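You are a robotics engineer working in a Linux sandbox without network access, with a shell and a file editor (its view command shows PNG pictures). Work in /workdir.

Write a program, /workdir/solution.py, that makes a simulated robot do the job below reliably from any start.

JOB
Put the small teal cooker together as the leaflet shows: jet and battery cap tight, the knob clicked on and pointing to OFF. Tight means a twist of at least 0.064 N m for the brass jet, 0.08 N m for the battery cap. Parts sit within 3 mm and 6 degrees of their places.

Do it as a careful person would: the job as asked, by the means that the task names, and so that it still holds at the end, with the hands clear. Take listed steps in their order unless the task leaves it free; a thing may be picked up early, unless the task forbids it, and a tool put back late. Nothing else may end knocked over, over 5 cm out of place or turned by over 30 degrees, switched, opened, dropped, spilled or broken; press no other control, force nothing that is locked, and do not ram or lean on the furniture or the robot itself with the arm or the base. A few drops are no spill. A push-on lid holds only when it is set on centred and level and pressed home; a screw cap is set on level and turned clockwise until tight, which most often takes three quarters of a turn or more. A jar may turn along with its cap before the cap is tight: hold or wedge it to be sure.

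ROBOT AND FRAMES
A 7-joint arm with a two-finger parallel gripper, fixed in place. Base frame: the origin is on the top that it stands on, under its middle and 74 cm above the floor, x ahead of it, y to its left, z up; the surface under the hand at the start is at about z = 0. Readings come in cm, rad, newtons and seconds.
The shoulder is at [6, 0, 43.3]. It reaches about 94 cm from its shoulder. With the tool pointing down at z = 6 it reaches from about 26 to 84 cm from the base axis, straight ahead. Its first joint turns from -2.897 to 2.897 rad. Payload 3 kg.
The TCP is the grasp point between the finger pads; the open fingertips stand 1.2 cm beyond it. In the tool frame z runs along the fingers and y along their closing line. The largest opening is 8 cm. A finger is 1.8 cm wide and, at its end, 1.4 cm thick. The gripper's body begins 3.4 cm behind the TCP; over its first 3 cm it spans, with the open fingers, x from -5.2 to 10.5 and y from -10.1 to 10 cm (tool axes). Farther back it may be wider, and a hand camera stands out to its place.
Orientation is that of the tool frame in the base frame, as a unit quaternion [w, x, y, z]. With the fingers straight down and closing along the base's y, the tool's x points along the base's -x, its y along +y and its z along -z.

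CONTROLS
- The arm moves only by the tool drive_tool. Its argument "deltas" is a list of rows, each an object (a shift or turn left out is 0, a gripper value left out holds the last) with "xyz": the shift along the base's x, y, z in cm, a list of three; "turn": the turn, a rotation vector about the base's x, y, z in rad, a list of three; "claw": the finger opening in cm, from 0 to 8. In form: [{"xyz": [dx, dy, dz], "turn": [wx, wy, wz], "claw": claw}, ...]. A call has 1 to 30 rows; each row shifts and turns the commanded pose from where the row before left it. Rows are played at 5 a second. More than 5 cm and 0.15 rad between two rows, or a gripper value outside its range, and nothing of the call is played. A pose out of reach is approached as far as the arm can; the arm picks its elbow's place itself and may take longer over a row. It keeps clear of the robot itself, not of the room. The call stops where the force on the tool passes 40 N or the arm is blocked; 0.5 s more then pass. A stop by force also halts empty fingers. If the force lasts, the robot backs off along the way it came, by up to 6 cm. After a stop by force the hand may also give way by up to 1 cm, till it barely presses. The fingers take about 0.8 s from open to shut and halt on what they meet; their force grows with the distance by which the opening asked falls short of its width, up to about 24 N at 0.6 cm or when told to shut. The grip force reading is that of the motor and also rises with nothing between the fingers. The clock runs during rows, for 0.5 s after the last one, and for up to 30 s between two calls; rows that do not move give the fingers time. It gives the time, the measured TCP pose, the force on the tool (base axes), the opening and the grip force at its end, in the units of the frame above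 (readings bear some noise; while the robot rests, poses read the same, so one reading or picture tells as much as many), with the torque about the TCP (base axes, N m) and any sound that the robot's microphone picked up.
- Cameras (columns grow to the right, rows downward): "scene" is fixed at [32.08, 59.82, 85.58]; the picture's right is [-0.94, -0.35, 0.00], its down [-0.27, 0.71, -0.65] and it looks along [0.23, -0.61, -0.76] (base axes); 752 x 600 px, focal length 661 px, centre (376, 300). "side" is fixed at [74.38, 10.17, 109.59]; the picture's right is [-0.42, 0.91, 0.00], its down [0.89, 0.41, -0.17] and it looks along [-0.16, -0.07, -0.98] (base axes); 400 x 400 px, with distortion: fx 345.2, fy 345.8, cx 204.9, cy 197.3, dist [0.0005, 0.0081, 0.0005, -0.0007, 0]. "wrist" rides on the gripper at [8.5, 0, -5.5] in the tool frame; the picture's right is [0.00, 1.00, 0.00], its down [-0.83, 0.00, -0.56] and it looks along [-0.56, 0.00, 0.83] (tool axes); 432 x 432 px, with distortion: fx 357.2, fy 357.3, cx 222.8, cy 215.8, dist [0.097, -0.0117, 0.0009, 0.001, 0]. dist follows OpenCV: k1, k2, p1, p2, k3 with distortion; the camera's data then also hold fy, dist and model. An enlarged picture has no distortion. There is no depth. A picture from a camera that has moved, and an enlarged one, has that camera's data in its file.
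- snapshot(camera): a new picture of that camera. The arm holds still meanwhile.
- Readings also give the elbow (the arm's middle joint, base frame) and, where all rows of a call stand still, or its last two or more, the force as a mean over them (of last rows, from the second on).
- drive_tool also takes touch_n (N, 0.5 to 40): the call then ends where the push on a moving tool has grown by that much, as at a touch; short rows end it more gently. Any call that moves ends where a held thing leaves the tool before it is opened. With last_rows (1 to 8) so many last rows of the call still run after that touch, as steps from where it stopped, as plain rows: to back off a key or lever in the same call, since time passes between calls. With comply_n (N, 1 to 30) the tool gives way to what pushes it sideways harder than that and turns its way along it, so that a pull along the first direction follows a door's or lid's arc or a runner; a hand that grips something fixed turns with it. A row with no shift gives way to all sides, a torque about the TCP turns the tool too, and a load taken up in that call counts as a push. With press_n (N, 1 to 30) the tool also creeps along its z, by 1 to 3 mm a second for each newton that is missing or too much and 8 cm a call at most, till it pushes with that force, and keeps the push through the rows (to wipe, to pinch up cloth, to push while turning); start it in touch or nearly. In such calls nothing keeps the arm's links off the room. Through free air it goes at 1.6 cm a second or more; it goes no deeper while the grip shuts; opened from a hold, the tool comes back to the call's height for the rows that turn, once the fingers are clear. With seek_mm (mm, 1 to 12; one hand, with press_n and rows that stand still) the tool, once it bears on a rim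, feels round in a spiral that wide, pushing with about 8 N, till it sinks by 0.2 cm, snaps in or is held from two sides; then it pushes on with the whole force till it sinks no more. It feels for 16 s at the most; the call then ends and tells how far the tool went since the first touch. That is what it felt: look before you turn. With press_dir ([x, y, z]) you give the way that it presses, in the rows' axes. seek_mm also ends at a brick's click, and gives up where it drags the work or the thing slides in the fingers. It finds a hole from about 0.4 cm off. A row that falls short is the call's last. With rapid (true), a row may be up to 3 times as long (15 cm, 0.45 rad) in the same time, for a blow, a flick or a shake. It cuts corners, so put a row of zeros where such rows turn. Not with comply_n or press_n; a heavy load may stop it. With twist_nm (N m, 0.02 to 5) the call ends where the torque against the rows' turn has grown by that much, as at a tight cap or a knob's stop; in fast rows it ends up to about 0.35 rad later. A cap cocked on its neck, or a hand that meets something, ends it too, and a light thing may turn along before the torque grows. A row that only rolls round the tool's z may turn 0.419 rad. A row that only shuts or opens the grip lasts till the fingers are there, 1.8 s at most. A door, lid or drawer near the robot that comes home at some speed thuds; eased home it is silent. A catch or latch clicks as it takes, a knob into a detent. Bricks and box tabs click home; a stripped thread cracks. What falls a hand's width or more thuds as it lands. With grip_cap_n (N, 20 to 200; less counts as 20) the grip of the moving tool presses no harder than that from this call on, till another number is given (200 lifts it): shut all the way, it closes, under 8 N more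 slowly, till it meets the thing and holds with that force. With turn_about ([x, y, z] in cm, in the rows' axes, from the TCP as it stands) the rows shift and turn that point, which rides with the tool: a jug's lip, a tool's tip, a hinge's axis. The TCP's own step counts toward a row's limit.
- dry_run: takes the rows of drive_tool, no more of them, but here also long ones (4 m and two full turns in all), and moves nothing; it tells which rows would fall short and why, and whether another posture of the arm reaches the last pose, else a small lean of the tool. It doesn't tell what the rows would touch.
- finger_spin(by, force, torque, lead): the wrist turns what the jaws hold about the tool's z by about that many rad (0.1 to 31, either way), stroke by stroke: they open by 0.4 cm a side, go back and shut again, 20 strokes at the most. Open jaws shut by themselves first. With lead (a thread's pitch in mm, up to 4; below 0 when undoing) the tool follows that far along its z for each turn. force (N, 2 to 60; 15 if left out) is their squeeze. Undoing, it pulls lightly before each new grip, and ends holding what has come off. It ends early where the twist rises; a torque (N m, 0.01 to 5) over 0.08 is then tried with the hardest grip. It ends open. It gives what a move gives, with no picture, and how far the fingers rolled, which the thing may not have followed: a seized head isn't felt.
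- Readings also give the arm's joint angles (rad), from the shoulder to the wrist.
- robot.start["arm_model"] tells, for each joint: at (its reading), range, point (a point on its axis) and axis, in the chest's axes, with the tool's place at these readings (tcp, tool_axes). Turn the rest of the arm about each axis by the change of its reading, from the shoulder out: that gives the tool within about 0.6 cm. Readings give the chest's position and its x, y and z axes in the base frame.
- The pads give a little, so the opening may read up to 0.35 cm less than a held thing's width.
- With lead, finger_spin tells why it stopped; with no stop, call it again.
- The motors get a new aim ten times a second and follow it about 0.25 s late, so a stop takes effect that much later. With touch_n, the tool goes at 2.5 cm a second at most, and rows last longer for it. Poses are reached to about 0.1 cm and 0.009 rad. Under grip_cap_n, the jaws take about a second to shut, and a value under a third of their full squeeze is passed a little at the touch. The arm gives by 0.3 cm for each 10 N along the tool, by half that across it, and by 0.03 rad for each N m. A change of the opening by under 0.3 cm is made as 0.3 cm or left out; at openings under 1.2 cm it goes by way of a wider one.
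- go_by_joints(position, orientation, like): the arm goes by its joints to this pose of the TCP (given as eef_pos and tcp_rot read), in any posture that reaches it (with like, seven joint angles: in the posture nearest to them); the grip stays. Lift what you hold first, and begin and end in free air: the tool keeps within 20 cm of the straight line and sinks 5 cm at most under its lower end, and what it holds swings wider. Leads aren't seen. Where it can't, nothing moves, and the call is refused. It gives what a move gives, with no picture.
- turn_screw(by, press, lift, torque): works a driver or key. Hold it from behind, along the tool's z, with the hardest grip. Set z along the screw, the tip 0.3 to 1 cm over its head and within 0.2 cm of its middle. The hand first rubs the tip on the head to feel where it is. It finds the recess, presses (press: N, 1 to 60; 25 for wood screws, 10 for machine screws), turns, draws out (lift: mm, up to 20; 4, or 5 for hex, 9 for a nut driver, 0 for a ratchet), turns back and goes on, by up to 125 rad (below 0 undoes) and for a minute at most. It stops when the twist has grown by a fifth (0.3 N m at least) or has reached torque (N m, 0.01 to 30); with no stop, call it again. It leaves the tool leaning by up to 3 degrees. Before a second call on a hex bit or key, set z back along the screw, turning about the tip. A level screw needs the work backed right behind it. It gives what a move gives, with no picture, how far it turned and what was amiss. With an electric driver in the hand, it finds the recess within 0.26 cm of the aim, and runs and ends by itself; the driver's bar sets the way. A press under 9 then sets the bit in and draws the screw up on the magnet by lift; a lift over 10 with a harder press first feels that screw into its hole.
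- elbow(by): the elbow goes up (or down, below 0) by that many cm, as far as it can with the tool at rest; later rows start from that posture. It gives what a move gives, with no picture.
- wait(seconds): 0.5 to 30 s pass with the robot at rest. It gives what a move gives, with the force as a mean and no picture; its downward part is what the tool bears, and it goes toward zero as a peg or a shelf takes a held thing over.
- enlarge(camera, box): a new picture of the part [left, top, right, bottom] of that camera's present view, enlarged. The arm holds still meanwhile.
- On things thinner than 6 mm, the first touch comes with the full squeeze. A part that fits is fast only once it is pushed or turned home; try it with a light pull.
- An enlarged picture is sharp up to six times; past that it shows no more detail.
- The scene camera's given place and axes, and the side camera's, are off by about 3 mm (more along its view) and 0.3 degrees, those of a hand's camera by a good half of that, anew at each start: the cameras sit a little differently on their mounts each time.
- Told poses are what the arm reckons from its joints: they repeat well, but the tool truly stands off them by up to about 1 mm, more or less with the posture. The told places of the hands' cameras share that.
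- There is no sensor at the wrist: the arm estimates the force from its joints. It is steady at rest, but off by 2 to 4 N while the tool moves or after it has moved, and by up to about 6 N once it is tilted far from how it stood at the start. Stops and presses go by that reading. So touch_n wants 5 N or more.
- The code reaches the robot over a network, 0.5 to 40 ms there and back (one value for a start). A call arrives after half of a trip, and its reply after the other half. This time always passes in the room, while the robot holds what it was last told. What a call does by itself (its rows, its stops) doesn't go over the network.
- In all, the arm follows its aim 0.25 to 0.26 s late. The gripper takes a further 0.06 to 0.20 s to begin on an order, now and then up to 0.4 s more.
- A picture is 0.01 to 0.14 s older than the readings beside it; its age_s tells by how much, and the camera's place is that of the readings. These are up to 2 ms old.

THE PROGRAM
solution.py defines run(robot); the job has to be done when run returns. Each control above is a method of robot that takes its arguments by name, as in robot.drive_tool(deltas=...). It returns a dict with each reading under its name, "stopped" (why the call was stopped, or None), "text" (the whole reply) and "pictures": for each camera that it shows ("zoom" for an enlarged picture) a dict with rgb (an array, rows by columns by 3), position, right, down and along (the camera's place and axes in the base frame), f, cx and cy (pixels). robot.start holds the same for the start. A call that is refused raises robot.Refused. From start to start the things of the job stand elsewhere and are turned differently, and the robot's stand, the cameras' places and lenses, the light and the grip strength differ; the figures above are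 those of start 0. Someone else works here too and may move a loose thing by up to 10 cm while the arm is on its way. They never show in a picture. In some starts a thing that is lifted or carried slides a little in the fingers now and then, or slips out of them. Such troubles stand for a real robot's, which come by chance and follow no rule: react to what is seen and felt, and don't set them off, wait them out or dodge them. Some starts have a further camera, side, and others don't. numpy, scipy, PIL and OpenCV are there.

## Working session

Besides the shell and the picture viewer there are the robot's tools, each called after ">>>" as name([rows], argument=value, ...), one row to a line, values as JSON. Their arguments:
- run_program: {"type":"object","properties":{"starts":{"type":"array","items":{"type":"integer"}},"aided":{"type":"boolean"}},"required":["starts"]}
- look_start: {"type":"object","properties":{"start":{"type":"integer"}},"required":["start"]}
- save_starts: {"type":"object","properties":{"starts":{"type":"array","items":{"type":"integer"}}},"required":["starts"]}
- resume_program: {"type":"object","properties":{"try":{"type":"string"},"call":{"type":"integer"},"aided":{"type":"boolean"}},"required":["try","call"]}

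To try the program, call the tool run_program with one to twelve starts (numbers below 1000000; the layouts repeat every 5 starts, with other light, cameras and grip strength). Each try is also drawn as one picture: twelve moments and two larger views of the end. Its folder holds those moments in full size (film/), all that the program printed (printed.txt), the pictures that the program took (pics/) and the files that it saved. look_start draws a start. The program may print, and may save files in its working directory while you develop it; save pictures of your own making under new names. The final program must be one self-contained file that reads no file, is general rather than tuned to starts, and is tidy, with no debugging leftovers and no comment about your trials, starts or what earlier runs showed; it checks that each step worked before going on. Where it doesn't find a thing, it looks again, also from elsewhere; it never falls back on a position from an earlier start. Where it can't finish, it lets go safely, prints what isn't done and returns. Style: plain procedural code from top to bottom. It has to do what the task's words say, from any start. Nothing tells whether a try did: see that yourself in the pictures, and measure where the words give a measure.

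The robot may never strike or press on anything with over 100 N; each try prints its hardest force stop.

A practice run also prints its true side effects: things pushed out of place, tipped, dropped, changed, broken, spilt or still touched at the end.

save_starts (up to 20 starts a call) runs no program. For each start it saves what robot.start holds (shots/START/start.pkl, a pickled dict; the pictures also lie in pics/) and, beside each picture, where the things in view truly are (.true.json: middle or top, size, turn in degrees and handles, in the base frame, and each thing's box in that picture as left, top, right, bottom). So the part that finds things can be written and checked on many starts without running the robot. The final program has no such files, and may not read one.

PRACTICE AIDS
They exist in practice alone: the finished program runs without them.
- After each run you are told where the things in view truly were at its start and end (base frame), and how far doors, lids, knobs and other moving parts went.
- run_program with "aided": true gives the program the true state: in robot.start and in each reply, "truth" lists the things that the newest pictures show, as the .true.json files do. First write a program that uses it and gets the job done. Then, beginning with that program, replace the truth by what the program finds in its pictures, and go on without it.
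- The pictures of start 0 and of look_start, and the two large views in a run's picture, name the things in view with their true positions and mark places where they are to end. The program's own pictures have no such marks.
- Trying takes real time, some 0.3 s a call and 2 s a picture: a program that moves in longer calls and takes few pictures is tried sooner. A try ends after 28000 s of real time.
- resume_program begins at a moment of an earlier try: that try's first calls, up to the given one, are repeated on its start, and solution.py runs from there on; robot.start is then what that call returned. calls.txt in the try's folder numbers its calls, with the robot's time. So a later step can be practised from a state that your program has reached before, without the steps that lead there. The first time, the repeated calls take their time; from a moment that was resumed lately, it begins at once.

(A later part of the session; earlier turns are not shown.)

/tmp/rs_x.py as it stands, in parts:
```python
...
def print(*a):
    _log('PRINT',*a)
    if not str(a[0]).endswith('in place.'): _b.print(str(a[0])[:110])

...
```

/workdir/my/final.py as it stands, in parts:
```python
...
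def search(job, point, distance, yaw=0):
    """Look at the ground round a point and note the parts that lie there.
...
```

```bash
cd /workdir; cat src/d_vision.py; cat my/dev.py; cat my/x9.py; cat my/build.sh
```

```text
# ---------------------------------------------------------------------------------------------- fitting shapes

RAY_STEPS = np.r_[np.geomspace(0.08, 3, 36), np.arange(3.3, 10, 0.3), np.geomspace(10, 30, 12)]


def project(view, points):
    local = (points - place_of(view.pose)) @ view.pose[:3, :3]
    return local[..., :2] / np.maximum(local[..., 2:], 0.1) * view.f + view.centre


def sample(image, pixels):
    flat = pixels.reshape(-1, 2).astype(np.float32) - 0.5
    rows = np.resize(flat, (len(flat) // 1000 + 1, 1000, 2))
    values = cv2.remap(image, rows, None, cv2.INTER_LINEAR).reshape(len(rows) * 1000, -1)
    return values[:len(flat)].reshape(*pixels.shape[:-1], values.shape[1])


def edge_field(view, blur):
    """The picture's colour gradients as a structure tensor, scaled so that an edge reads alike at any blur."""
    if blur not in view.fields:
        image = cv2.GaussianBlur(np.sqrt(view.rgb.astype(np.float32) + 4), (0, 0), blur) * blur / 8
        gx, gy = cv2.Sobel(image, cv2.CV_32F, 1, 0), cv2.Sobel(image, cv2.CV_32F, 0, 1)
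        view.fields[blur] = np.dstack([(gx * gx).sum(2), (gx * gy).sum(2), (gy * gy).sum(2)])
    return view.fields[blur]


def drawn_edges(view, poses, points, tangents):
    """Where edge points fall in the picture, and the edges' normals there."""
    pixels = project(view, moved(poses, points))
    along = project(view, moved(poses, points + 0.01 * tangents)) - pixels
    along /= np.linalg.norm(along, axis=-1, keepdims=True) + 1e-9
    return pixels, np.stack([along[..., 1], -along[..., 0]], -1)


def contrasts(field, pixels, normals):
    """The picture's contrast across and along expected edges."""
    xx, xy, yy = np.moveaxis(sample(field, pixels), -1, 0)
    nx, ny = normals[..., 0], normals[..., 1]
    across = np.maximum(xx * nx * nx + 2 * xy * nx * ny + yy * ny * ny, 0)
    return np.sqrt(across), np.sqrt(np.maximum(xx + yy - across, 0))


def support(view, poses, points, tangents, blur):
    """For each pose, how well the picture bears out these edge points: about 0 for nothing, up to 1."""
    scores = []
    for batch in np.array_split(poses, len(poses) * len(points) // 200000 + 1):
        across, along = contrasts(edge_field(view, blur), *drawn_edges(view, batch, points, tangents))
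        scores.append(((across - along) / (across + along + 0.25)).sum(-1) / max(len(points), 1))
    return np.concatenate(scores)


def inside(shape, pose, points):
    local = moved(np.linalg.inv(pose), points)
    column = (np.hypot(local[..., 0], local[..., 1]) * 50 + 0.5).astype(int)
    row = (local[..., 2] * 50 + 0.5).astype(int)
    rows, columns = shape.section.shape
    hit = (local[..., 2] > 0) & (shape.section[np.clip(row, 0, rows - 1), np.minimum(column, columns - 1)] > 0)
    for low, high in shape.boxes:
        hit |= ((local > low) & (local < high)).all(-1)
    return hit


def in_sight(view, shape, pose, others=()):
    """Which of a shape's edge points the camera can see past the shape itself, the robot and other things."""
    points = moved(pose, shape.points)
    rays = place_of(view.pose) - points
    pixels = project(view, points)
    seen = ((pixels > 3) & (pixels < view.size - 3)).all(1) & (~shape.is_faint | lies_on_side(pose))
    outward, towards = shape.points[:, :2] @ [1, 1j], (rays @ pose[:3, :2]) @ [1, 1j]
    is_grazed = np.abs(np.abs(np.angle(towards / (outward + 1e-9))) - np.pi / 2) < np.pi / 40
    end_on = np.abs(((rays @ pose[:3, :3]) * shape.tangents).sum(1)) / np.linalg.norm(rays, axis=1)
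    seen &= np.where(shape.is_wall, is_grazed & (end_on < 0.968), shape.is_straight | (end_on < 0.85))
    points, rays = points[seen, None], rays[seen, None]
    spots = points + np.minimum(RAY_STEPS / np.linalg.norm(rays, axis=2), 1)[..., None] * rays
    hidden = inside(shape, pose, spots)
    for other_shape, other_pose in others:
        hidden |= inside(other_shape, other_pose, spots)
    for box_pose, low, high in view.screens:
        hidden |= box_distance(box_pose, low, high, spots) < 0
    seen[seen] = ~hidden.any(1)
    return seen


def pull_of_edges(view, pose, points, tangents, blur, width):
    """For each edge point: its pixel and normal, the gap to the picture's nearest edge, and that edge's weight."""
    across = np.linspace(-width, width, 25)
    pixels, normals = drawn_edges(view, pose, points, tangents)
    strength, sideways = contrasts(edge_field(view, blur), pixels[:, None] + across[:, None] * normals[:, None],
                                   normals[:, None])
    is_peak = (strength[:, 1:-1] > strength[:, :-2]) & (strength[:, 1:-1] >= strength[:, 2:])
    merit = is_peak * (np.maximum(strength - sideways, 0) / (strength + 0.25))[:, 1:-1]
    merit *= np.exp(-0.5 * (across[1:-1] / width) ** 2)
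    gaps = across[1:-1][merit.argmax(1)]
    return pixels, normals, gaps, merit.max(1) / np.sqrt(1 + (3 * gaps / width) ** 2) / 4


def polish(views, shape, guess, reach, others, frame):
    """Draw a pose onto the nearest edges in the pictures; reach tells how far it may stray along a frame's axes."""
    pose = guess
    axes = np.linalg.inv(guess) @ shift(*place_of(guess - frame)) @ frame
    nudge = np.array([0.01, 0.01, 0.01, 0.1, 0.1, 0.1])
    for blur, width in ((2, 6), (1.2, 3), (1.2, 2)):
        sights = [(view, in_sight(view, shape, pose, others)) for view in views]
        if min(seen.sum() for _, seen in sights) < 12:
            return pose, 0.0
        for _ in range(4):
            stray = np.linalg.inv(guess @ axes) @ pose @ axes
            rows = [np.diag(1 / reach)]
            values = [-np.r_[place_of(stray), np.degrees(rotation_between(np.eye(4), stray))] / reach]
            nudged = pose @ axes @ offsets(np.diag(nudge)) @ axes.T
            for view, seen in sights:
                points, tangents = shape.points[seen], shape.tangents[seen]
                pixels, normals, gaps, weights = pull_of_edges(view, pose, points, tangents, blur, width)
                slopes = ((project(view, moved(nudged, points)) - pixels) * normals).sum(-1).T / nudge
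                rows.append(slopes * weights[:, None])
                values.append(gaps * weights)
            step = np.linalg.lstsq(np.vstack(rows), np.concatenate(values), rcond=None)[0]
            pose = pose @ axes @ offsets(step)[0] @ axes.T
    scores = [support(view, pose[None], shape.points[seen], shape.tangents[seen], 1.2) for view, seen in sights]
    return pose, np.mean(scores)


def best_turn(view, shape, pose, others):
    """The turn about its own axis at which a shape's straight edges fit best."""
    best = (-np.inf, pose)
    for angle in np.arange(-shape.period / 2, shape.period / 2, 15):
        seen = shape.is_straight & in_sight(view, shape, pose @ turn(z=angle + 7.5), others)
        poses = pose @ offsets(lattice([0], [0], [0], [0], [0], angle + np.arange(0, 15, 1.5)))
        scores = support(view, poses, shape.points[seen], shape.tangents[seen], 2) * seen.sum() / (seen.sum() + 10)
        best = max(best, (scores.max(), poses[scores.argmax()]), key=lambda pair: pair[0])
    return best[1]


def turn_by_windows(view, pose):
    """The mixing tube's pose, turned so that its four windows fall on the dark stretches of its wall."""
    wall = ring_points(1.7, 1.7, 360)
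    rays = moved(np.linalg.inv(pose), place_of(view.pose)[None]) - wall
    facing = np.flatnonzero((rays * wall)[:, :2].sum(1) > 0.12 * np.linalg.norm(rays, axis=1))
    if len(facing) < 60:
        return pose
    shades = np.log(sample(view.rgb, project(view, moved(pose, wall[facing]))).sum(1) + 10.0)
    angles = np.arange(-45, 45)
    is_window = np.abs((facing - angles[:, None] + 45) % 90 - 45) < 19.5
    return pose @ turn(z=angles[np.argmin(is_window @ (shades - shades.mean()))])


def fit(view, name, guess, reach, others=(), frame=None):
    """The pose at which a shape fits the picture best, and its score.

    reach gives the search's range along (cm) and about (degrees) the axes of a frame, else of the guess itself.
    """
    shape, reach = SHAPES[name], np.maximum(np.array(reach, float), 1e-3)
    any_turn = shape.period > 0 and reach[5] >= shape.period / 2
    seen = in_sight(view, shape, guess, others) & ~(shape.is_straight & any_turn)
    if seen.sum() < 12:
        return guess, 0.0
    pixel = np.linalg.norm(place_of(guess) - place_of(view.pose)) / view.f
    blur = 3 if shape.radius / pixel > 30 else 2
    step = 1.6 * blur * pixel * np.r_[1, 1, 1.3, np.full(3, 75 / max(shape.radius, shape.height))]
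    counts = (reach / step + 0.3).astype(int) * [1, 1, 1, reach[3] > 7, reach[4] > 7, not any_turn]
    steps = lattice(*[np.arange(-count, count + 1) * size for count, size in zip(counts, step)])
    frame = guess if frame is None else frame
    poses = frame @ offsets(steps) @ np.linalg.inv(frame) @ guess
    few = np.flatnonzero(seen)[::seen.sum() // 120 + 1]
    scores = support(view, poses, shape.points[few], shape.tangents[few], blur)
    peaks = np.flatnonzero(scores == maximum_filter(scores.reshape(2 * counts + 1), 3).ravel())
    results = []
    for index in peaks[np.argsort(-scores[peaks])][:3]:
        pose = poses[index]
        if any_turn:
            pose = turn_by_windows(view, pose) if name == 'mixing tube' else best_turn(view, shape, pose, others)
        results.append(polish([view], shape, pose, reach, others, frame))
    return max(results, key=lambda result: result[1])




# ---- dev only
import pickle as _pk, time as _time, builtins as _b, traceback as _tb
_LOG=open('log.txt','a'); _N=[0]; _T=[0.0]; _C=[0]; _TRUTH={}; _JOB=[None]
FULL={'jet':'brass jet','mixing tube':'mixing tube','air collar':'copper air collar','spill dish':'spill dish','burner cup':'burner cup','flame ring':'brass flame ring','burner disc':'black burner disc','battery':'spark battery','battery cap':'battery cap','dial ring':'chrome dial ring','knob':'pointer knob','pot rest':'black pot rest'}
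def _log(*a): _b.print('%d %.0f'%(_C[0],_T[0]),*a,file=_LOG,flush=True)
def print(*a): _log('PRINT',*a); _b.print(*a)
def _f(v,n=2): return '['+' '.join('%.*f'%(n,x) for x in v)+']'
class _Proxy:
    def __init__(s,r): s._r=r; s.start=r.start; s.Refused=r.Refused
    def __getattr__(s,k):
        f=getattr(s._r,k)
        def g(**kw):
            r=f(**kw); _C[0]+=1; _T[0]=r.get('time_s',_T[0])
            for t in r.get('truth',[]): _TRUTH[t['name']]=(_C[0],t)
            if 'eef_pos' in r:
                ex=' '.join(l for l in r['text'].split('\n') if l.startswith(('heard','out of','fingers rolled','strokes','seek','felt','press')))
                _log('.',k,len(kw.get('deltas',[])),'touch' if 'touch_n' in kw else 'SEEK' if 'seek_mm' in kw else '',_f(r['eef_pos']),'F',_f(r['contact_force'],1),'op',r['opening'],'J',_f(r['joint angles']),ex,('STOP '+r['stopped'][:70]) if r['stopped'] else '')
            elif k=='dry_run' and 'would fall short' in r: _log('DRY',r['text'][:150])
            return r
        return g
_fit,_measure,_begin,_look=fit,measure,begin,look
def look(job,*a,**k):
    v=_look(job,*a,**k); _N[0]+=1; v.n=_N[0]; v.call=_C[0]
    _pk.dump(dict(png=cv2.imencode('.png',v.rgb)[1],pose=v.pose,f=v.f,centre=v.centre,screens=v.screens,things=dict(job.things),boxes=dict(job.boxes),held=job.held,tool=job.tool,args=(a,k)),open('v%03d.pkl'%v.n,'wb'))
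    return v
def fit(view,name,guess,reach,others=(),pivot=None):
    if not hasattr(view,'n'): return _fit(view,name,guess,reach,others,pivot)
    t=_time.process_time(); pose,s=_fit(view,name,guess,reach,others,pivot); d=np.linalg.inv(guess)@pose
    who=_tb.extract_stack()[-3].name if _tb.extract_stack()[-2].name=='measure' else 'closeup' if view.f>400 and _tb.extract_stack()[-2].name=='identify' else '-'+_tb.extract_stack()[-2].name
    tr=_TRUTH.get(FULL.get(name)); e=''
    if tr and tr[0]==view.call: e='TRUE err '+_f(place_of(pose)-np.r_[tr[1]['centre'][:2],tr[1]['foot_top_z'][0]])+' tilt %s yaw %s'%(tr[1]['tilt'],tr[1]['yaw'])
    _log('FIT' if who[0]!='-' else 'fit','v%d'%view.n,who,'|'+name+'|','s %.2f'%s,_f(place_of(pose)),'yaw %.1f tilt %.1f'%(heading(pose),tilt(pose)),'d',_f(place_of(d)),'t %.1f'%(_time.process_time()-t),e)
    _pk.dump((view.n,who,name,guess,reach,pivot,pose,s),open('fits.pkl','ab'))
    return pose,s
def _wrap(n):
    f=globals()[n]
    def g(job,*a,**k):
        if n!='measure_grip': _log('>',n,*[x for x in a if isinstance(x,str)])
        if n=='fit_part': _pk.dump({k:v for k,v in vars(job).items() if k!='robot'},open('job_%d.pkl'%_C[0],'wb'))
        _g=job.grip; r=f(job,*a,**k)
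        if n=='measure_grip' and job.held:
            tr=_TRUTH.get(FULL[job.held])
            if tr and tr[0]==_C[0]:
                e=place_of(job.things[job.held])-np.r_[tr[1]['centre'][:2],tr[1]['foot_top_z'][0]]
                _log('HELD' if abs(e).max()>.2 or tr[1]['tilt']>2 or not is_near(job.grip,_g,.2,2) else 'held',job.held,'err',_f(e),'true tilt',tr[1]['tilt'],'est tilt %.1f'%tilt(job.things[job.held]),'change',_f(place_of(np.linalg.inv(_g)@job.grip)))
        if n=='hover_over': _log('GRIP',a[0],'yaw %.0f lean %.0f'%(heading(job.tool),180-tilt(job.tool)))
        if n=='calibrate_camera': _log('MOUNT',_f(place_of(job.mount),3),_f(place_of(job.things['cooker'])),'%.2f'%heading(job.things['cooker']))
        return r
    globals()[n]=g
for _n in 'measure_grip find_cooker calibrate_camera search fit_part hover_over pick_up set_down screw_home click_home put_down make_room examine fetch'.split(): _wrap(_n)
_run=run
def run(robot):
    t=_time.time()
    try: _run(_Proxy(robot))
    except Exception: _log('CRASH',_tb.format_exc()); _b.print('CRASH')
    if 'brass jet' in _TRUTH and 'small teal cooker' in _TRUTH:
        o=np.array(_TRUTH['brass jet'][1]['centre']); y=_TRUTH['small teal cooker'][1]['yaw']
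        _log('FINAL yaw',y,' '.join('%s(%.1f,%.1f,z%.1f,t%d,y%d)'%(n.split()[-1][:4],*(np.array(t['centre'][:2])-o[:2]),t['centre'][2],t['tilt'],t['yaw']) for n in PARTS for t in [_TRUTH.get(FULL[n],(0,None))[1]] if t))
    _log('END real %.0f cpu %.0f'%(_time.time()-t,_time.process_time()))

_pr=print
def print(*a):
    _log('PRINT',*a)
    if not str(a[0]).endswith('in place.'): _b.print(str(a[0])[:110])
cd /workdir; cat src/[a-z]_*.py > my/final.py
if [ "$1" = final ]; then cp my/final.py solution.py; else cat my/final.py my/dev.py $1 > solution.py; fi
python3 -m pyflakes my/final.py 2>/dev/null; python3 -c "import ast;ast.parse(open('solution.py').read())"; wc -l my/final.py
```

```bash
cd /workdir; cat src/e_look.py
```

```text
# ---------------------------------------------------------------------------------------------- looking

GOOD_FIT = 0.3
EYE_ANGLE = 34


def camera_pose(picture):
    pose = shift(*picture['position'])
    pose[:3, :3] = np.column_stack([picture['right'], picture['down'], picture['along']])
    return pose


def make_view(job, picture, pose, tool):
    """A picture with its camera, and the boxes of the robot that may hide things in it."""
    half, (plate, low, high) = job.opening / 2, job.boxes['plate']
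    screens = [(plate, np.subtract(low, 0.4), np.add(high, 0.4)), (tool, (-2.4, -10.2, -11), (2.4, 10.2, -3.5))]
    for side in (tool, tool @ turn(z=180)):
        screens += [(side, (-1, half - 0.05, -1.2), (1, half + 1.5, 1.25)),
                    (side, (-1.1, half + 0.5, -3.6), (1.1, half + 2.7, -1))]
    return SimpleNamespace(rgb=picture['rgb'], pose=pose, f=picture['f'], fields={}, screens=screens,
                           centre=np.array([picture['cx'], picture['cy']]), size=np.array(picture['rgb'].shape[1::-1]))


def look(job, point=None, radius=0.0, camera='wrist'):
    """A new picture, enlarged round a point where one is given."""
    whole = job.robot.start['pictures'][camera]
    size = np.array(whole['rgb'].shape[1::-1])
    middle, half = size / 2, size / 2
    if point is not None:
        pose = job.tool @ job.eye if camera == 'wrist' else camera_pose(whole)
        depth = max((point - place_of(pose)) @ pose[:3, 2], 1)
        half = size / size.min() * np.clip(radius / depth * whole['f'], size.min() / 12, size.min() / 2)
        middle = np.clip(project(make_view(job, whole, pose, job.tool), point), half, size - half)
    box = np.round(np.r_[middle - half, middle + half]).astype(int).tolist()
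    picture = job.robot.enlarge(camera=camera, box=box)['pictures']['zoom']
    return make_view(job, picture, camera_pose(picture) @ (job.mount if camera == 'wrist' else np.eye(4)), job.tool)


def neighbours(job, name, pose):
    return [(SHAPES[other], place) for other, place in job.things.items()
            if other != name and apart(pose, place) < SHAPES[name].radius + SHAPES[other].radius + 8]


def middle_of(name, pose):
    return moved(pose, np.array([[0, 0, SHAPES[name].height / 2]]))[0]


def lowest_z(name, pose):
    return moved(pose, SHAPES[name].points)[..., 2].min(-1)


def extent(name):
    return np.hypot(SHAPES[name].radius, SHAPES[name].height / 2)


def measure(job, name, guess, reach, frame=None):
    """The pose of a thing near a guess and its score, from a new picture of the hand's camera."""
    view = look(job, middle_of(name, guess), 1.1 * extent(name) + max(reach[:3]))
    return fit(view, name, guess, reach, neighbours(job, name, guess), frame)


def expected_view(job, tool):
    """The view of the hand's camera from a tool pose, without a picture of its own."""
    return make_view(job, job.robot.start['pictures']['wrist'], tool @ job.eye, tool)


def drawn_towards(job, name, pose, expected):
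    """A measured pose, slid along the line of sight towards the expected one as far as its distance is unsure."""
    sight = middle_of(name, pose) - place_of(job.tool @ job.eye)
    gap = middle_of(name, expected) - middle_of(name, pose)
    return shift(*sight * np.clip(gap @ sight / (sight @ sight), -0.02, 0.02)) @ pose


def inward(job, point):
    """The heading from a point towards the arm's first joint."""
    return np.degrees(np.arctan2(*(job.arm.points[0] - point)[1::-1]))


def move_to_view(job, point, distance, yaw=0, lean=EYE_ANGLE):
    """Put the hand's camera at a distance from a point, with the tool as near to this yaw and lean as will do."""
    options = lattice(np.arange(-180, 180, 20), [0, 17, EYE_ANGLE, 48], [1, 1.2])
    tools = np.array([shift(*point) @ tool_axes(inward(job, point) + yaw + swing, slant)
                      @ shift(*-place_of(job.eye) - scale * distance * job.eye[:3, 2])
                      for swing, slant, scale in options])
    costs = strain(job.arm, tools) + np.abs(options - [0, lean, 1]) @ [0.01, 0.02, 4]
    costs[clearance(job, tools, job.opening) < 2] = np.inf
    travel_to_best(job, tools[:, None], costs)


def ground_points(view, pixels, z):
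    rays = np.column_stack([(pixels - view.centre) / view.f, np.ones(len(pixels))]) @ view.pose[:3, :3].T
    return place_of(view.pose) + rays * ((z - view.pose[2, 3]) / np.minimum(rays[:, 2:], -0.05))


def cooker_guesses(job, view):
    """Poses at which the deck's outline best covers a teal patch of the picture."""
    cells = lattice(np.arange(-90.0, 100), np.arange(-95.0, 95), [DECK])
    colours = sample(cv2.GaussianBlur(view.rgb, (0, 0), 1.5), project(view, cells)).astype(np.float32)
    red, green, blue = colours.T
    teal = np.clip(((green + blue) / 2 - red) / (green + 12) * 4 - 0.2, 0, 1) * (green > 0.85 * blue)
    around = lattice(np.arange(-27.0, 28), np.arange(-27.0, 28), [0.5])
    best = []
    for yaw in range(0, 180, 5):
        gaps = box_distance(turn(z=yaw), (-12.5, -14.5, -99), (12.5, 14.5, 99), around)
        deck, border = gaps < 0, (gaps > 1) & (gaps < 7)
        kernel = (deck / deck.sum() - 0.8 * border / border.sum()).reshape(55, 55)
        scores = cv2.filter2D(teal.reshape(190, 190), -1, kernel).ravel()
        scores *= np.abs(np.linalg.norm(cells[:, :2] - job.arm.points[0][:2], axis=1) - 52) < 28
        best.append((scores.max(), *cells[scores.argmax(), :2], yaw))
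    score, x, y, yaw = max(best)
    return [shift(x, y) @ turn(z=yaw + flip) @ shift(y=3) for flip in (0, 180)] if score > 0.15 else []


def spot_cooker(job):
    """The cooker's rough pose from the first camera that shows it, or None."""
    for camera in ('scene', 'side', 'wrist'):
        guesses = cooker_guesses(job, look(job, camera=camera)) if camera in job.robot.start['pictures'] else []
        if guesses:
            view = look(job, moved(guesses[0], np.array([[0, -3, DECK]]))[0], 23, camera)
            pose, score = max((fit(view, 'cooker', guess, [2.5, 2.5, 0.3, 0.2, 0.2, 8]) for guess in guesses),
                              key=lambda result: result[1])
            if score > GOOD_FIT:
                return level(pose)
    return None


def put_cooker(job, pose):
    """Note the cooker's pose, which its features and the parts fitted to it share."""
    change = pose @ np.linalg.inv(job.things.get('cooker', pose))
    job.things.update({name: change @ job.things[name] for name in job.done})
    job.things.update({name: pose @ place for name, place in FEATURES.items()}, cooker=pose)
    job.boxes['cooker'] = (pose, (-12.5, -17.5, 0), (12.5, 11.5, DECK))
    job.boxes.setdefault('leaflet', (pose @ shift(y=13) @ turn(x=-36), (-26, 0, 0), (26, 14, 33)))
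    job.boxes.setdefault('wall', (pose, (-99, 40, 0), (99, 99, 99)))


def topmost(job, site, feature):
    return ([feature] + [name for name in job.done if PARTS[name].site == site and name != 'pot rest'])[-1]


def swing_aside(job, angle):
    """Take the arm out of the cameras' way by turning it gently about its first joint."""
    hub = shift(*job.arm.points[0])
    start = shift(z=max(0, 38 - job.tool[2, 3])) @ job.tool
    go_straight(job, start)
    path = [hub @ turn(z=part) @ np.linalg.inv(hub) @ start for part in np.linspace(0, angle, 15)]
    follow(job, path, touch_n=12)


def find_cooker(job):
    """Find the cooker from afar, then take its pose from above by the things on its three sites."""
    for swing in (0, 25, -50, 75):
        if swing:
            swing_aside(job, swing)
        pose = spot_cooker(job)
        if pose is None:
            continue
        put_cooker(job, shift(z=-pose[2, 3]) @ pose)
        move_to_view(job, moved(pose, np.array([[0, -7, DECK]]))[0], 30)
        sites = {BURNER: 'boss', VALVE: 'stem', IGNITER: 'battery tube'}
        names = [topmost(job, site, feature) for site, feature in sites.items()]
        seen = [measure(job, name, job.things[name], [1.8, 1.8, 0.02, 0.1, 0.1, 0]) for name in names]
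        if min(score for _, score in seen) > GOOD_FIT:
            ours, theirs = np.array(list(sites)) @ [1, 1j], np.array([place[:2, 3] for place, _ in seen]) @ [1, 1j]
            yaw = np.angle(np.vdot(ours - ours.mean(), theirs - theirs.mean()))
            origins = theirs - ours * np.exp(1j * yaw)
            if np.abs(origins - origins.mean()).max() < 0.3:
                put_cooker(job, shift(origins.mean().real, origins.mean().imag) @ turn(z=np.degrees(yaw)))
                return
    raise Setback('the cooker was not found')


def calibrate_camera(job):
    """Find how far the hand's camera sits off its told place, from views of the burner's boss from four sides."""
    axes, places = [], []
    for yaw, lean in ((0, 30), (-90, 0), (50, 0), (140, 0)):
        move_to_view(job, place_of(job.things['boss']), 16, yaw, lean)
        pose, score = measure(job, 'boss', job.things['boss'], [0.7, 0.7, 0.4, 0.1, 0.1, 0])
        if score < GOOD_FIT:
            raise Setback('the boss was not seen')
        axes.append((job.tool @ job.eye)[:3, :3])
        places.append(place_of(pose))
    matrix = np.vstack([np.hstack([np.eye(3), -axis]) for axis in axes] + [[0, 0, 0.5, 0, 0, 0]])
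    values = np.r_[np.ravel(places), 0.5 * FEATURES['boss'][2, 3]]
    answer = np.linalg.lstsq(matrix, values, rcond=None)[0]
    if np.abs(matrix @ answer - values).max() > 0.2:
        raise Setback('the views of the boss disagree')
    job.mount = job.mount @ shift(*answer[3:])
    put_cooker(job, shift(*answer[:2]) @ turn(z=heading(job.things['cooker'])))


def unscreened(view):
    """A view as it would be without the robot in the way and without a border."""
    return SimpleNamespace(**{**vars(view), 'screens': [], 'centre': view.centre + 1000, 'size': view.size + 2000})


def oddness(view, name, pose):
    """What is taken off a fit's score where the part's top face doesn't show the colour of its material."""
    radius, z, tone = BATTERY_BAND if name == 'battery' and lies_on_side(pose) else TOP_FACES[name]
    around = ring_points(SHAPES[name].radius + 0.8, 0, 40) + np.r_[middle_of(name, pose)[:2], lowest_z(name, pose)]
    face, ground = (np.median(sample(view.rgb, project(view, points)), 0)
                    for points in (moved(pose, ring_points(radius, z, 40)), around))
    warmth, lightness = (face[0] - face[2]) / (face[0] + face[2] + 10), face.sum() / (ground.sum() + 1)
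    is_right = {'golden': warmth > 0.25, 'grey': warmth < 0.25, 'dark': warmth < 0.25 and lightness < 0.9,
                'light': warmth < 0.25 and lightness > (0.7 if is_upright(pose) else 0.3)}[tone]
    return 0.0 if is_right else 0.2


def overlaps(name, points, things):
    """Whether a part at these points would lie in one of the given things."""
    hits = np.zeros(len(points), bool)
    for other, place in things.items():
        small, large = sorted(SHAPES[thing].radius for thing in (name, other))
        distances = np.linalg.norm(points[:, :2] - place[:2, 3], axis=1)
        is_hollow = 'pot rest' in (name, other)
        hits |= np.abs(distances - large + 0.5) < small if is_hollow else distances < 0.8 * small + large
    return hits


def likely_places(job, view, name, taken, attitude):
    """The free places in a wide picture at which a part's edges find the most support, with their scores."""
    shape = SHAPES[name]
    axis = np.arange(4, view.rgb.shape[0] - 3, 2.5)
    pixels = lattice(axis, axis)
    points, on_deck = ground_points(view, pixels, BOARD), ground_points(view, pixels, DECK)
    over_cooker = box_distance(*job.boxes['cooker'], on_deck) < 0.01
    points[over_cooker] = on_deck[over_cooker]
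    poses = offsets(np.hstack([points, 0 * points])) @ attitude
    tiles = (4 * pixels // view.rgb.shape[0]) @ [4, 1]
    scores = np.zeros(len(poses))
    for tile in np.unique(tiles):
        seen = in_sight(unscreened(view), shape, shift(*np.median(points[tiles == tile], 0)) @ attitude)
        few = np.flatnonzero(seen & ~(shape.is_straight & (shape.period > 60)))
        few = few[::len(few) // 50 + 1]
        scores[tiles == tile] = support(view, poses[tiles == tile], shape.points[few], shape.tangents[few], 1.6)
    scores[overlaps(name, points, taken)] = 0
    peaks = np.flatnonzero(scores == maximum_filter(scores.reshape(len(axis), -1), 9).ravel())
    peaks = peaks[np.argsort(-scores[peaks])][:20]
    scores = scores[peaks] - [oddness(view, name, pose) for pose in poses[peaks]]
    return [(scores[index], poses[peaks[index]]) for index in np.argsort(-scores)[:3] if scores[index] > 0.1]


def identify(view, name, guess, reach):
    """A part's pose near a guess, its score less what speaks against it, and the number of its points in sight."""
    pose, score = fit(view, name, guess, [reach, reach, 0.05, 0.1, 0.1, 180 * bool(SHAPES[name].period)])
    seen, whole = (in_sight(sight, SHAPES[name], pose).sum() for sight in (view, unscreened(view)))
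    return level(pose), score * min(1, 1.25 * seen / whole) - oddness(view, name, pose), seen


def search(job, point, distance, yaw=0):
    """Look at the ground round a point and note the parts that lie there.

    Where fits compete for a place, the one wins that explains the most edges. Small parts come last, on the
    places that are left.
    """
    move_to_view(job, point, distance, yaw)
    view = look(job)
    taken = {name: job.things[name] for name in job.done + ['stem', 'battery tube']}
    loose = [name for name in PARTS if name not in (*job.done, job.held)
             and not (name in job.things and not in_sight(view, SHAPES[name], job.things[name]).any())]
    for are_small, least in ((False, 0.35), (True, 0.17)):
        fits = [(name, *identify(view, name, guess, 0.3)) for name in loose if (SHAPES[name].radius < 1) == are_small
                for _, guess in likely_places(job, view, name, taken, np.eye(4))]
        for name, pose, score, _ in sorted(fits, key=lambda entry: (least - 0.1 - entry[2]) * entry[3]):
            if score < least or name in taken or overlaps(name, place_of(pose)[None], taken)[0]:
                continue
            if name not in job.things or apart(pose, job.things[name]) > 0.5:
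                pose, score, _ = identify(look(job, middle_of(name, pose), 1.1 * extent(name) + 1), name, pose, 0.4)
                if score < GOOD_FIT:
                    continue
                job.things[name] = pose
                if pose[2, 3] < BOARD + 1:
                    job.homes.append(place_of(pose))
            taken[name] = job.things[name]
    return view


def attitudes(name):
    """The ways in which a part may lie on level ground after a fall: upright, tipped, on its side, upside down."""
    shape = SHAPES[name]
    kinds = [(0, 1), (22, 6), (180, 1)] + [(55, 10), (90, 20)] * int(shape.radius < 3)
    poses = [turn(z=360 * k / count) @ turn(y=angle) @ turn(z=30 * (name == 'jet')) @ shift(z=-shape.height / 2)
             for angle, count in kinds for k in range(count)]
    return [shift(z=-lowest_z(name, pose)) @ pose for pose in poses]


def without_others(job, view, name):
    """A view whose edges are blanked out where they belong to known things other than this part."""
    mask = np.ones(view.rgb.shape[:2], np.float32)
    for other, pose in job.things.items():
        if other not in (name, 'cooker'):
            shape = SHAPES[other]
            size = 1.5 + 0.12 * view.f / np.linalg.norm(place_of(pose - view.pose))
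            for pixel in project(view, moved(pose, shape.points[in_sight(view, shape, pose)])):
                cv2.circle(mask, tuple(pixel.astype(int).tolist()), int(size), 0, -1)
    fields = {blur: edge_field(view, blur) * mask[..., None] for blur in (1.6, 2, 3)}
    return SimpleNamespace(**{**vars(view), 'fields': fields})


def sight_frame(view, point):
    """A frame at a point with its z along the camera's line of sight."""
    x, y, z = point - place_of(view.pose)
    return shift(*point) @ turn(z=np.degrees(np.arctan2(y, x))) @ turn(y=np.degrees(np.arctan2(np.hypot(x, y), z)))


def judged(views, name, pose, score):
    """A fit with its merit, the score less what speaks against it, and its weight, which grows with its edges."""
    shape, shares, cells = SHAPES[name], [], 0
    for view in views:
        seen = in_sight(view, shape, pose)
        shares.append(seen.sum() / max(in_sight(unscreened(view), shape, pose).sum(), 1))
        cells += len(np.unique(project(view, moved(pose, shape.points[seen])) // (view.size / 36), axis=0))
    merit = score * min(1, 1.25 * np.mean(shares)) - np.mean([oddness(view, name, pose) for view in views])
    return SimpleNamespace(pose=pose, merit=merit, weight=(merit - 0.15) * np.sqrt(cells), views=views)


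def fallen_places(job, view, name):
    """The distinct points of a wide picture at which a part most likely lies, flat or on its side."""
    bare = without_others(job, view, name)
    guesses = [pair for attitude in attitudes(name) for pair in likely_places(job, bare, name, {}, attitude)]
    chosen = []
    for _, pose in sorted(guesses, key=lambda pair: -pair[0]):
        gaps = [np.linalg.norm(middle_of(name, pose) - middle_of(name, other)) for other in chosen]
        alike = sum(lies_on_side(other) == lies_on_side(pose) for other in chosen)
        if min(gaps, default=99) > 1 + extent(name) / 2 and alike < 2:
            chosen.append(pose)
    return [middle_of(name, pose) for pose in chosen]


def reduced(view):
    """A view at a third of its size, in which a rough guess is drawn onto its edges more easily."""
    rgb = cv2.resize(view.rgb, None, fx=1 / 3, fy=1 / 3, interpolation=cv2.INTER_AREA)
    return SimpleNamespace(rgb=rgb, pose=view.pose, f=view.f / 3, fields={}, screens=view.screens,
                           centre=view.centre / 3, size=view.size / 3)


def fit_any_way(job, views, name, point):
    """The best fit to all views of a part with its middle near a point, in any attitude."""
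    shape, small = SHAPES[name], [reduced(view) for view in views]
    bare = without_others(job, small[0], name)
    frame, size = sight_frame(views[0], point), 0.5 + 0.2 * extent(name) if len(views) == 1 else 0.2
    fits = []
    for attitude in attitudes(name):
        guess = shift(*point - middle_of(name, attitude)) @ attitude
        guess = fit(bare, name, guess, [size, size, 0, 7, 7, 180 if shape.period else 7], (), frame)[0]
        fits.append(judged(small, name, *polish(small, shape, guess, np.array([2, 2, 2, 40, 40, 40]), (), frame)))
    fits = [judged(views, name, *polish(views, shape, rough.pose, np.array([1, 1, 1, 15, 15, 15]), (), frame))
            for rough in sorted(fits, key=lambda entry: -entry.weight)[:6]]
    return max(fits, key=lambda entry: entry.weight)


def examine(job, view, name):
    """Find how a part lies that was dropped or pushed, at whatever height and in whatever attitude.

    The likeliest places in a wide view are enlarged, and the best of them are looked at from two more sides.
    """
    points = [middle_of(name, job.things.get(name, job.last_seen[name]))]
    points += [] if name in job.things else fallen_places(job, view, name)
    fits = [fit_any_way(job, [look(job, point, 1.1 * extent(name) + 1.5)], name, point) for point in points]
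    for first in sorted((entry for entry in fits if entry.merit > GOOD_FIT), key=lambda entry: -entry.weight)[:2]:
        middle, views, placed = middle_of(name, first.pose), list(first.views), []
        frame = sight_frame(views[0], middle)
        for yaw in (70, -70):
            move_to_view(job, middle, 13 + 2 * extent(name), yaw, 0)
            views.append(look(job, middle, 1.1 * extent(name) + 2))
            pose, _ = fit(reduced(views[-1]), name, first.pose, [0.2, 0.2, 3, 7, 7, 7], (), frame)
            placed.append(middle_of(name, pose))
        best = max((fit_any_way(job, views, name, point) for point in placed), key=lambda entry: entry.weight)
        if name in job.things:
            reach, standing = np.array([0.3, 0.3, 0.02, 0.1, 0.1, 3]), job.things[name]
            standing = judged(views, name, *polish(views, SHAPES[name], standing, reach, (), standing))
            best = standing if standing.merit > best.merit - 0.04 else best
        if best.merit > GOOD_FIT:
            job.things[name] = best.pose
            return


def find_parts(job, wanted):
    """Search until the wanted parts are found: where they were last seen, beside the cooker, then farther round."""
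    cooker = job.things['cooker']
    views = [(job.last_seen[name], distance, yaw) for name in wanted if name in job.last_seen
             for distance, yaw in ((30, 0), (40, 70))]
    places = [(28, -3), (-28, -3), (30, 7), (-28, -12), (0, -4), (40, -6), (-40, -3), (18, -14), (-18, 6), (0, -22)]
    views += [(cooker @ shift(x, y), 36, yaw) for yaw in (0, 70) for x, y in places]
    for pose, distance, yaw in views:
        if all(name in job.things for name in wanted):
            return
        try:
            missing = [name for name in wanted if name in job.last_seen and name not in job.things]
            view = search(job, np.r_[pose[:2, 3], BOARD], distance, yaw)
            for name in missing:
                examine(job, view, name)
        except Setback as setback:
            print(f'One view is left out: {setback}.')
```

```bash
cd /workdir; ls; ls runs | tail -14; grep -n "screw_home" runs/041_start41/log.txt; awk '/> screw_home battery cap/{f=1} f{print; n++} n>22{exit}' runs/041_start41/log.txt | cut -c1-230
```

```text
my
pics
runs
shots
solution.py
src
src_ctx4
src_ctx6
start0
039_start24
040_start21
041_start35
041_start36
041_start37
041_start38
041_start39
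041_start40
041_start41
041_start42
041_start43
041_start44
041_start45
041_start46
106:59 62 > screw_home jet
380:271 424 > screw_home battery cap
271 424 > screw_home battery cap
272 425 . drive_tool 2  [39.64 -47.27 16.27] F [-0.9 0.5 -0.1] op 4.05 J [-0.62 0.56 -0.31 2.08 0.32 0.55 -0.24]  
272 425 > hover_over battery cap
274 426 . drive_tool 3  [39.97 -47.67 14.74] F [-0.9 1.9 1.8] op 4.05 J [-0.64 0.61 -0.30 2.05 0.34 0.53 -0.25]  
274 426 GRIP battery cap yaw 127 lean 0
275 426 FIT v83 reach_for |battery cap| s 0.61 [40.01 -47.68 7.18] yaw -32.8 tilt 0.0 d [0.07 -0.00 0.00] t 0.2 TRUE err [0.11 -0.08 -0.02] tilt 0 yaw 58.0
276 428 . drive_tool 5 touch [40.04 -47.68 12.48] F [-1.1 -0.9 1.8] op 4.05 J [-0.65 0.66 -0.28 2.04 0.36 0.50 -0.27]  
277 430 . drive_tool 9 touch [40.11 -47.70 9.19] F [0.7 0.5 0.4] op 4.05 J [-0.69 0.74 -0.24 2.00 0.39 0.44 -0.29]  
278 430 FIT v84 reach_for |battery cap| s 0.47 [39.98 -47.72 7.18] yaw -32.8 tilt 0.0 d [-0.01 -0.05 0.00] t 0.2 TRUE err [0.08 -0.12 -0.02] tilt 0 yaw 58.0
279 494 . finger_spin 0  [40.02 -47.47 8.62] F [-0.1 0.9 0.7] op 4.44 J [-0.29 0.89 -0.62 1.95 0.90 0.61 1.87] fingers rolled: 18.151 strokes: 7 
280 516 . finger_spin 0  [40.16 -47.48 8.51] F [-0.3 -0.7 0.7] op 4.39 J [-0.72 0.74 -0.20 2.00 0.32 0.43 -0.29] fingers rolled: 0.384 strokes: 2 STOP the twist at the wrist rose to the torque asked for
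281 516 . drive_tool 2  [40.16 -47.48 8.50] F [-0.2 -0.6 0.7] op 4.0 J [-0.72 0.74 -0.20 2.00 0.32 0.43 -0.29]  
282 518 . drive_tool 4  [40.11 -47.44 13.00] F [-0.9 -0.3 1.8] op 4.0 J [-0.69 0.64 -0.24 2.05 0.29 0.49 -0.28]  
284 519 . drive_tool 3  [39.62 -47.33 15.69] F [-0.6 0.0 1.5] op 4.0 J [-0.69 0.56 -0.25 2.09 0.28 0.52 -0.28]  
285 519 FIT v85 inspect |battery cap| s 0.62 [40.14 -47.43 6.59] yaw -32.8 tilt 0.3 d [-0.02 0.33 -0.01] t 0.2 TRUE err [0.04 -0.03 -0.01] tilt 0 yaw 62.0
287 523 . drive_tool 14  [39.53 -47.95 15.69] F [-0.4 1.6 0.3] op 4.0 J [-0.98 0.56 0.01 2.07 -0.02 0.51 -1.48]  
288 523 FIT v86 inspect |battery cap| s 0.58 [40.14 -47.31 6.61] yaw -32.8 tilt 0.1 d [-0.08 0.43 0.01] t 0.2 TRUE err [0.04 0.09 0.01] tilt 0 yaw 62.0
288 523 PRINT Setback: the battery cap is not home.
289 524 . drive_tool 3  [39.54 -47.94 15.68] F [-0.2 1.5 0.1] op 4.0 J [-0.98 0.56 0.01 2.08 -0.02 0.51 -1.48]  
289 524 > fit_part battery cap
289 524 > put_down
289 524 > fetch battery cap
289 524 > pick_up battery cap
```

```bash
cd /workdir; cat my/sm.sh; cat my/rs.py; cat my/ed.py
```

```text
# short summary of a batch: setbacks, odd stops, final offsets
for d in $(ls -d /workdir/runs/$1*); do echo "== $(basename $d) $(grep END $d/log.txt) seeks $(grep -c SEEK $d/log.txt)"; grep -E "CRASH|Error|passed its|blocked|HELD.*true tilt ([3-9]|[1-9][0-9])|> make_room|DRY" $d/log.txt | sed -E 's/J \[[^]]*\]//' | cut -c1-${C:-130}; done
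# python3 my/rs.py RUN:CALL[,RUN:CALL..] "name,name" [extra.py] : solution.py that resumes fit_part(s) from a saved job
import sys,pickle,base64,json,os,glob
from PIL import Image
names=sys.argv[2]; S=[]
for rc in sys.argv[1].split(','):
    run,call=rc.split(':'); d='/workdir/runs/'+run
    pics={os.path.basename(f)[4:-5]:json.load(open(f)) for f in glob.glob(d+'/pics/000_*.json') if 'true' not in f}
    for k in pics: pics[k]['shape']=Image.open(d+'/pics/000_%s.png'%k).size[::-1]
    S.append((pickle.load(open(d+'/job_%s.pkl'%call,'rb')),pics))
blob=base64.b64encode(pickle.dumps(S)).decode()
open('/tmp/rs_x.py','w').write(open('/workdir/my/x9.py').read()+'''
def _run(robot):
    import base64
    here=np.array(robot.wait(seconds=.5)['eef_pos'])
    state,pics=min(_pk.loads(base64.b64decode(%r)),key=lambda s:np.linalg.norm(place_of(s[0]['tool'])-here))
    for p in pics.values(): p['rgb']=np.zeros((*p['shape'],3),np.uint8)
    robot.start={'pictures':pics}
    job=SimpleNamespace(robot=robot,**{'snaps':0,**state}); _before(job)
    for name in %r:
        if not persist(job,fit_part,name): break
        print(name,'done')
def _before(job): pass
'''%(blob,names.split(','))+(open(sys.argv[3]).read() if len(sys.argv)>3 else ''))
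os.system('sh /workdir/my/build.sh /tmp/rs_x.py')
class E:
    def __init__(s,p): s.p='/workdir/src/'+p; s.s=open(s.p).read()
    def rep(s,a,b):
        assert s.s.count(a)>=1,a
        s.s=s.s.replace(a,b); s.w(); return s
    def cut(s,a,b,new=''):
        i=s.s.index(a); j=s.s.index(b,i) if b else len(s.s)
        s.s=s.s[:i]+new+s.s[j:]; s.w(); return s
    def w(s): open(s.p,'w').write(s.s)
```

```bash
cd /workdir; cat > my/lf.py <<'E'
import glob,re,collections
R=collections.defaultdict(list)
for f in sorted(glob.glob('runs/0[34][138]_start*/log.txt')):
    L=open(f).read().split('\n'); name=None; prev=None; st=0
    for l in L:
        m=re.search(r'> pick_up (.*)',l)
        if m: name=m.group(1); st=1; prev=None; continue
        m=re.search(r'\. drive_tool (\d+) (touch)? ?\[([^\]]*)\] F \[([^\]]*)\] op ([\d.]+)',l)
        if m and st:
            F=[float(x) for x in m.group(4).split()]; op=float(m.group(5))
            if st==2: R[name].append((round(F[2]-Fg[2],1),Fg[2],F[2],f[5:16])); st=0
            elif prev is not None and m.group(1)=='2' and op<prev-0.5 and seen: st=2; Fg=F
            prev=op
        if 'GRIP' in l: seen=True
        if '> pick_up' in l or '> hover' in l: seen=False
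for n,v in R.items():
    v.sort(); print(n,len(v),v[:3],v[-1], 'minF',min(x[2] for x in v))
E
python3 my/lf.py
```

```text
burner cup 32 [(-4.5, 1.6, -2.9, '038_start30'), (-3.5, 4.5, 1.0, '041_start38'), (-3.2, -1.8, -5.0, '041_start43')] (1.1, -1.3, -0.2, '038_start28') minF -5.0
burner disc 35 [(-5.2, 0.9, -4.3, '033_start19'), (-5.2, 4.2, -1.0, '041_start38'), (-4.8, 2.7, -2.1, '041_start46')] (0.3, -0.6, -0.3, '038_start29') minF -4.3
battery 31 [(-4.0, 2.2, -1.8, '038_start30'), (-3.4, 0.7, -2.7, '041_start37'), (-2.9, -1.1, -4.0, '038_start24')] (0.7, -0.4, 0.3, '041_start41') minF -4.0
battery cap 36 [(-16.7, 1.7, -15.0, '041_start41'), (-2.9, 4.3, 1.4, '033_start15'), (-2.6, 2.4, -0.2, '038_start31')] (1.5, 0.6, 2.1, '033_start18') minF -15.0
knob 30 [(-5.0, 2.5, -2.5, '038_start30'), (-4.8, 2.4, -2.4, '031_start3/'), (-3.7, 2.5, -1.2, '038_start23')] (3.3, -2.2, 1.1, '041_start44') minF -2.8
mixing tube 31 [(-4.5, 4.4, -0.1, '033_start15'), (-3.7, 2.6, -1.1, '031_start4/'), (-3.7, 3.5, -0.2, '038_start31')] (1.2, -1.6, -0.4, '038_start34') minF -2.7
jet 29 [(-4.9, 3.3, -1.6, '041_start46'), (-3.3, 2.2, -1.1, '041_start45'), (-2.9, 3.9, 1.0, '033_start15')] (0.9, -0.1, 0.8, '038_start21') minF -2.3
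air collar 29 [(-3.3, 0.7, -2.6, '033_start19'), (-3.3, 4.5, 1.2, '033_start15'), (-3.1, 1.3, -1.8, '038_start28')] (1.6, -1.2, 0.4, '041_start36') minF -5.3
spill dish 29 [(-4.9, 2.1, -2.8, '038_start29'), (-4.6, 3.8, -0.8, '038_start26'), (-4.0, 3.2, -0.8, '041_start36')] (0.0, -1.5, -1.5, '038_start34') minF -3.8
flame ring 30 [(-5.7, 3.7, -2.0, '041_start45'), (-5.3, 2.1, -3.2, '038_start26'), (-4.7, 2.8, -1.9, '033_start19')] (-0.7, -0.5, -1.2, '041_start42') minF -3.5
dial ring 30 [(-4.0, 1.7, -2.3, '038_start23'), (-3.4, 2.4, -1.0, '041_start37'), (-2.9, 3.8, 0.9, '041_start38')] (1.6, -0.8, 0.8, '038_start20') minF -2.8
pot rest 29 [(-7.7, 2.7, -5.0, '041_start35'), (-7.4, 4.0, -3.4, '038_start21'), (-7.4, 4.4, -3.0, '033_start17')] (-1.7, 2.1, 0.4, '033_start17') minF -5.8
```

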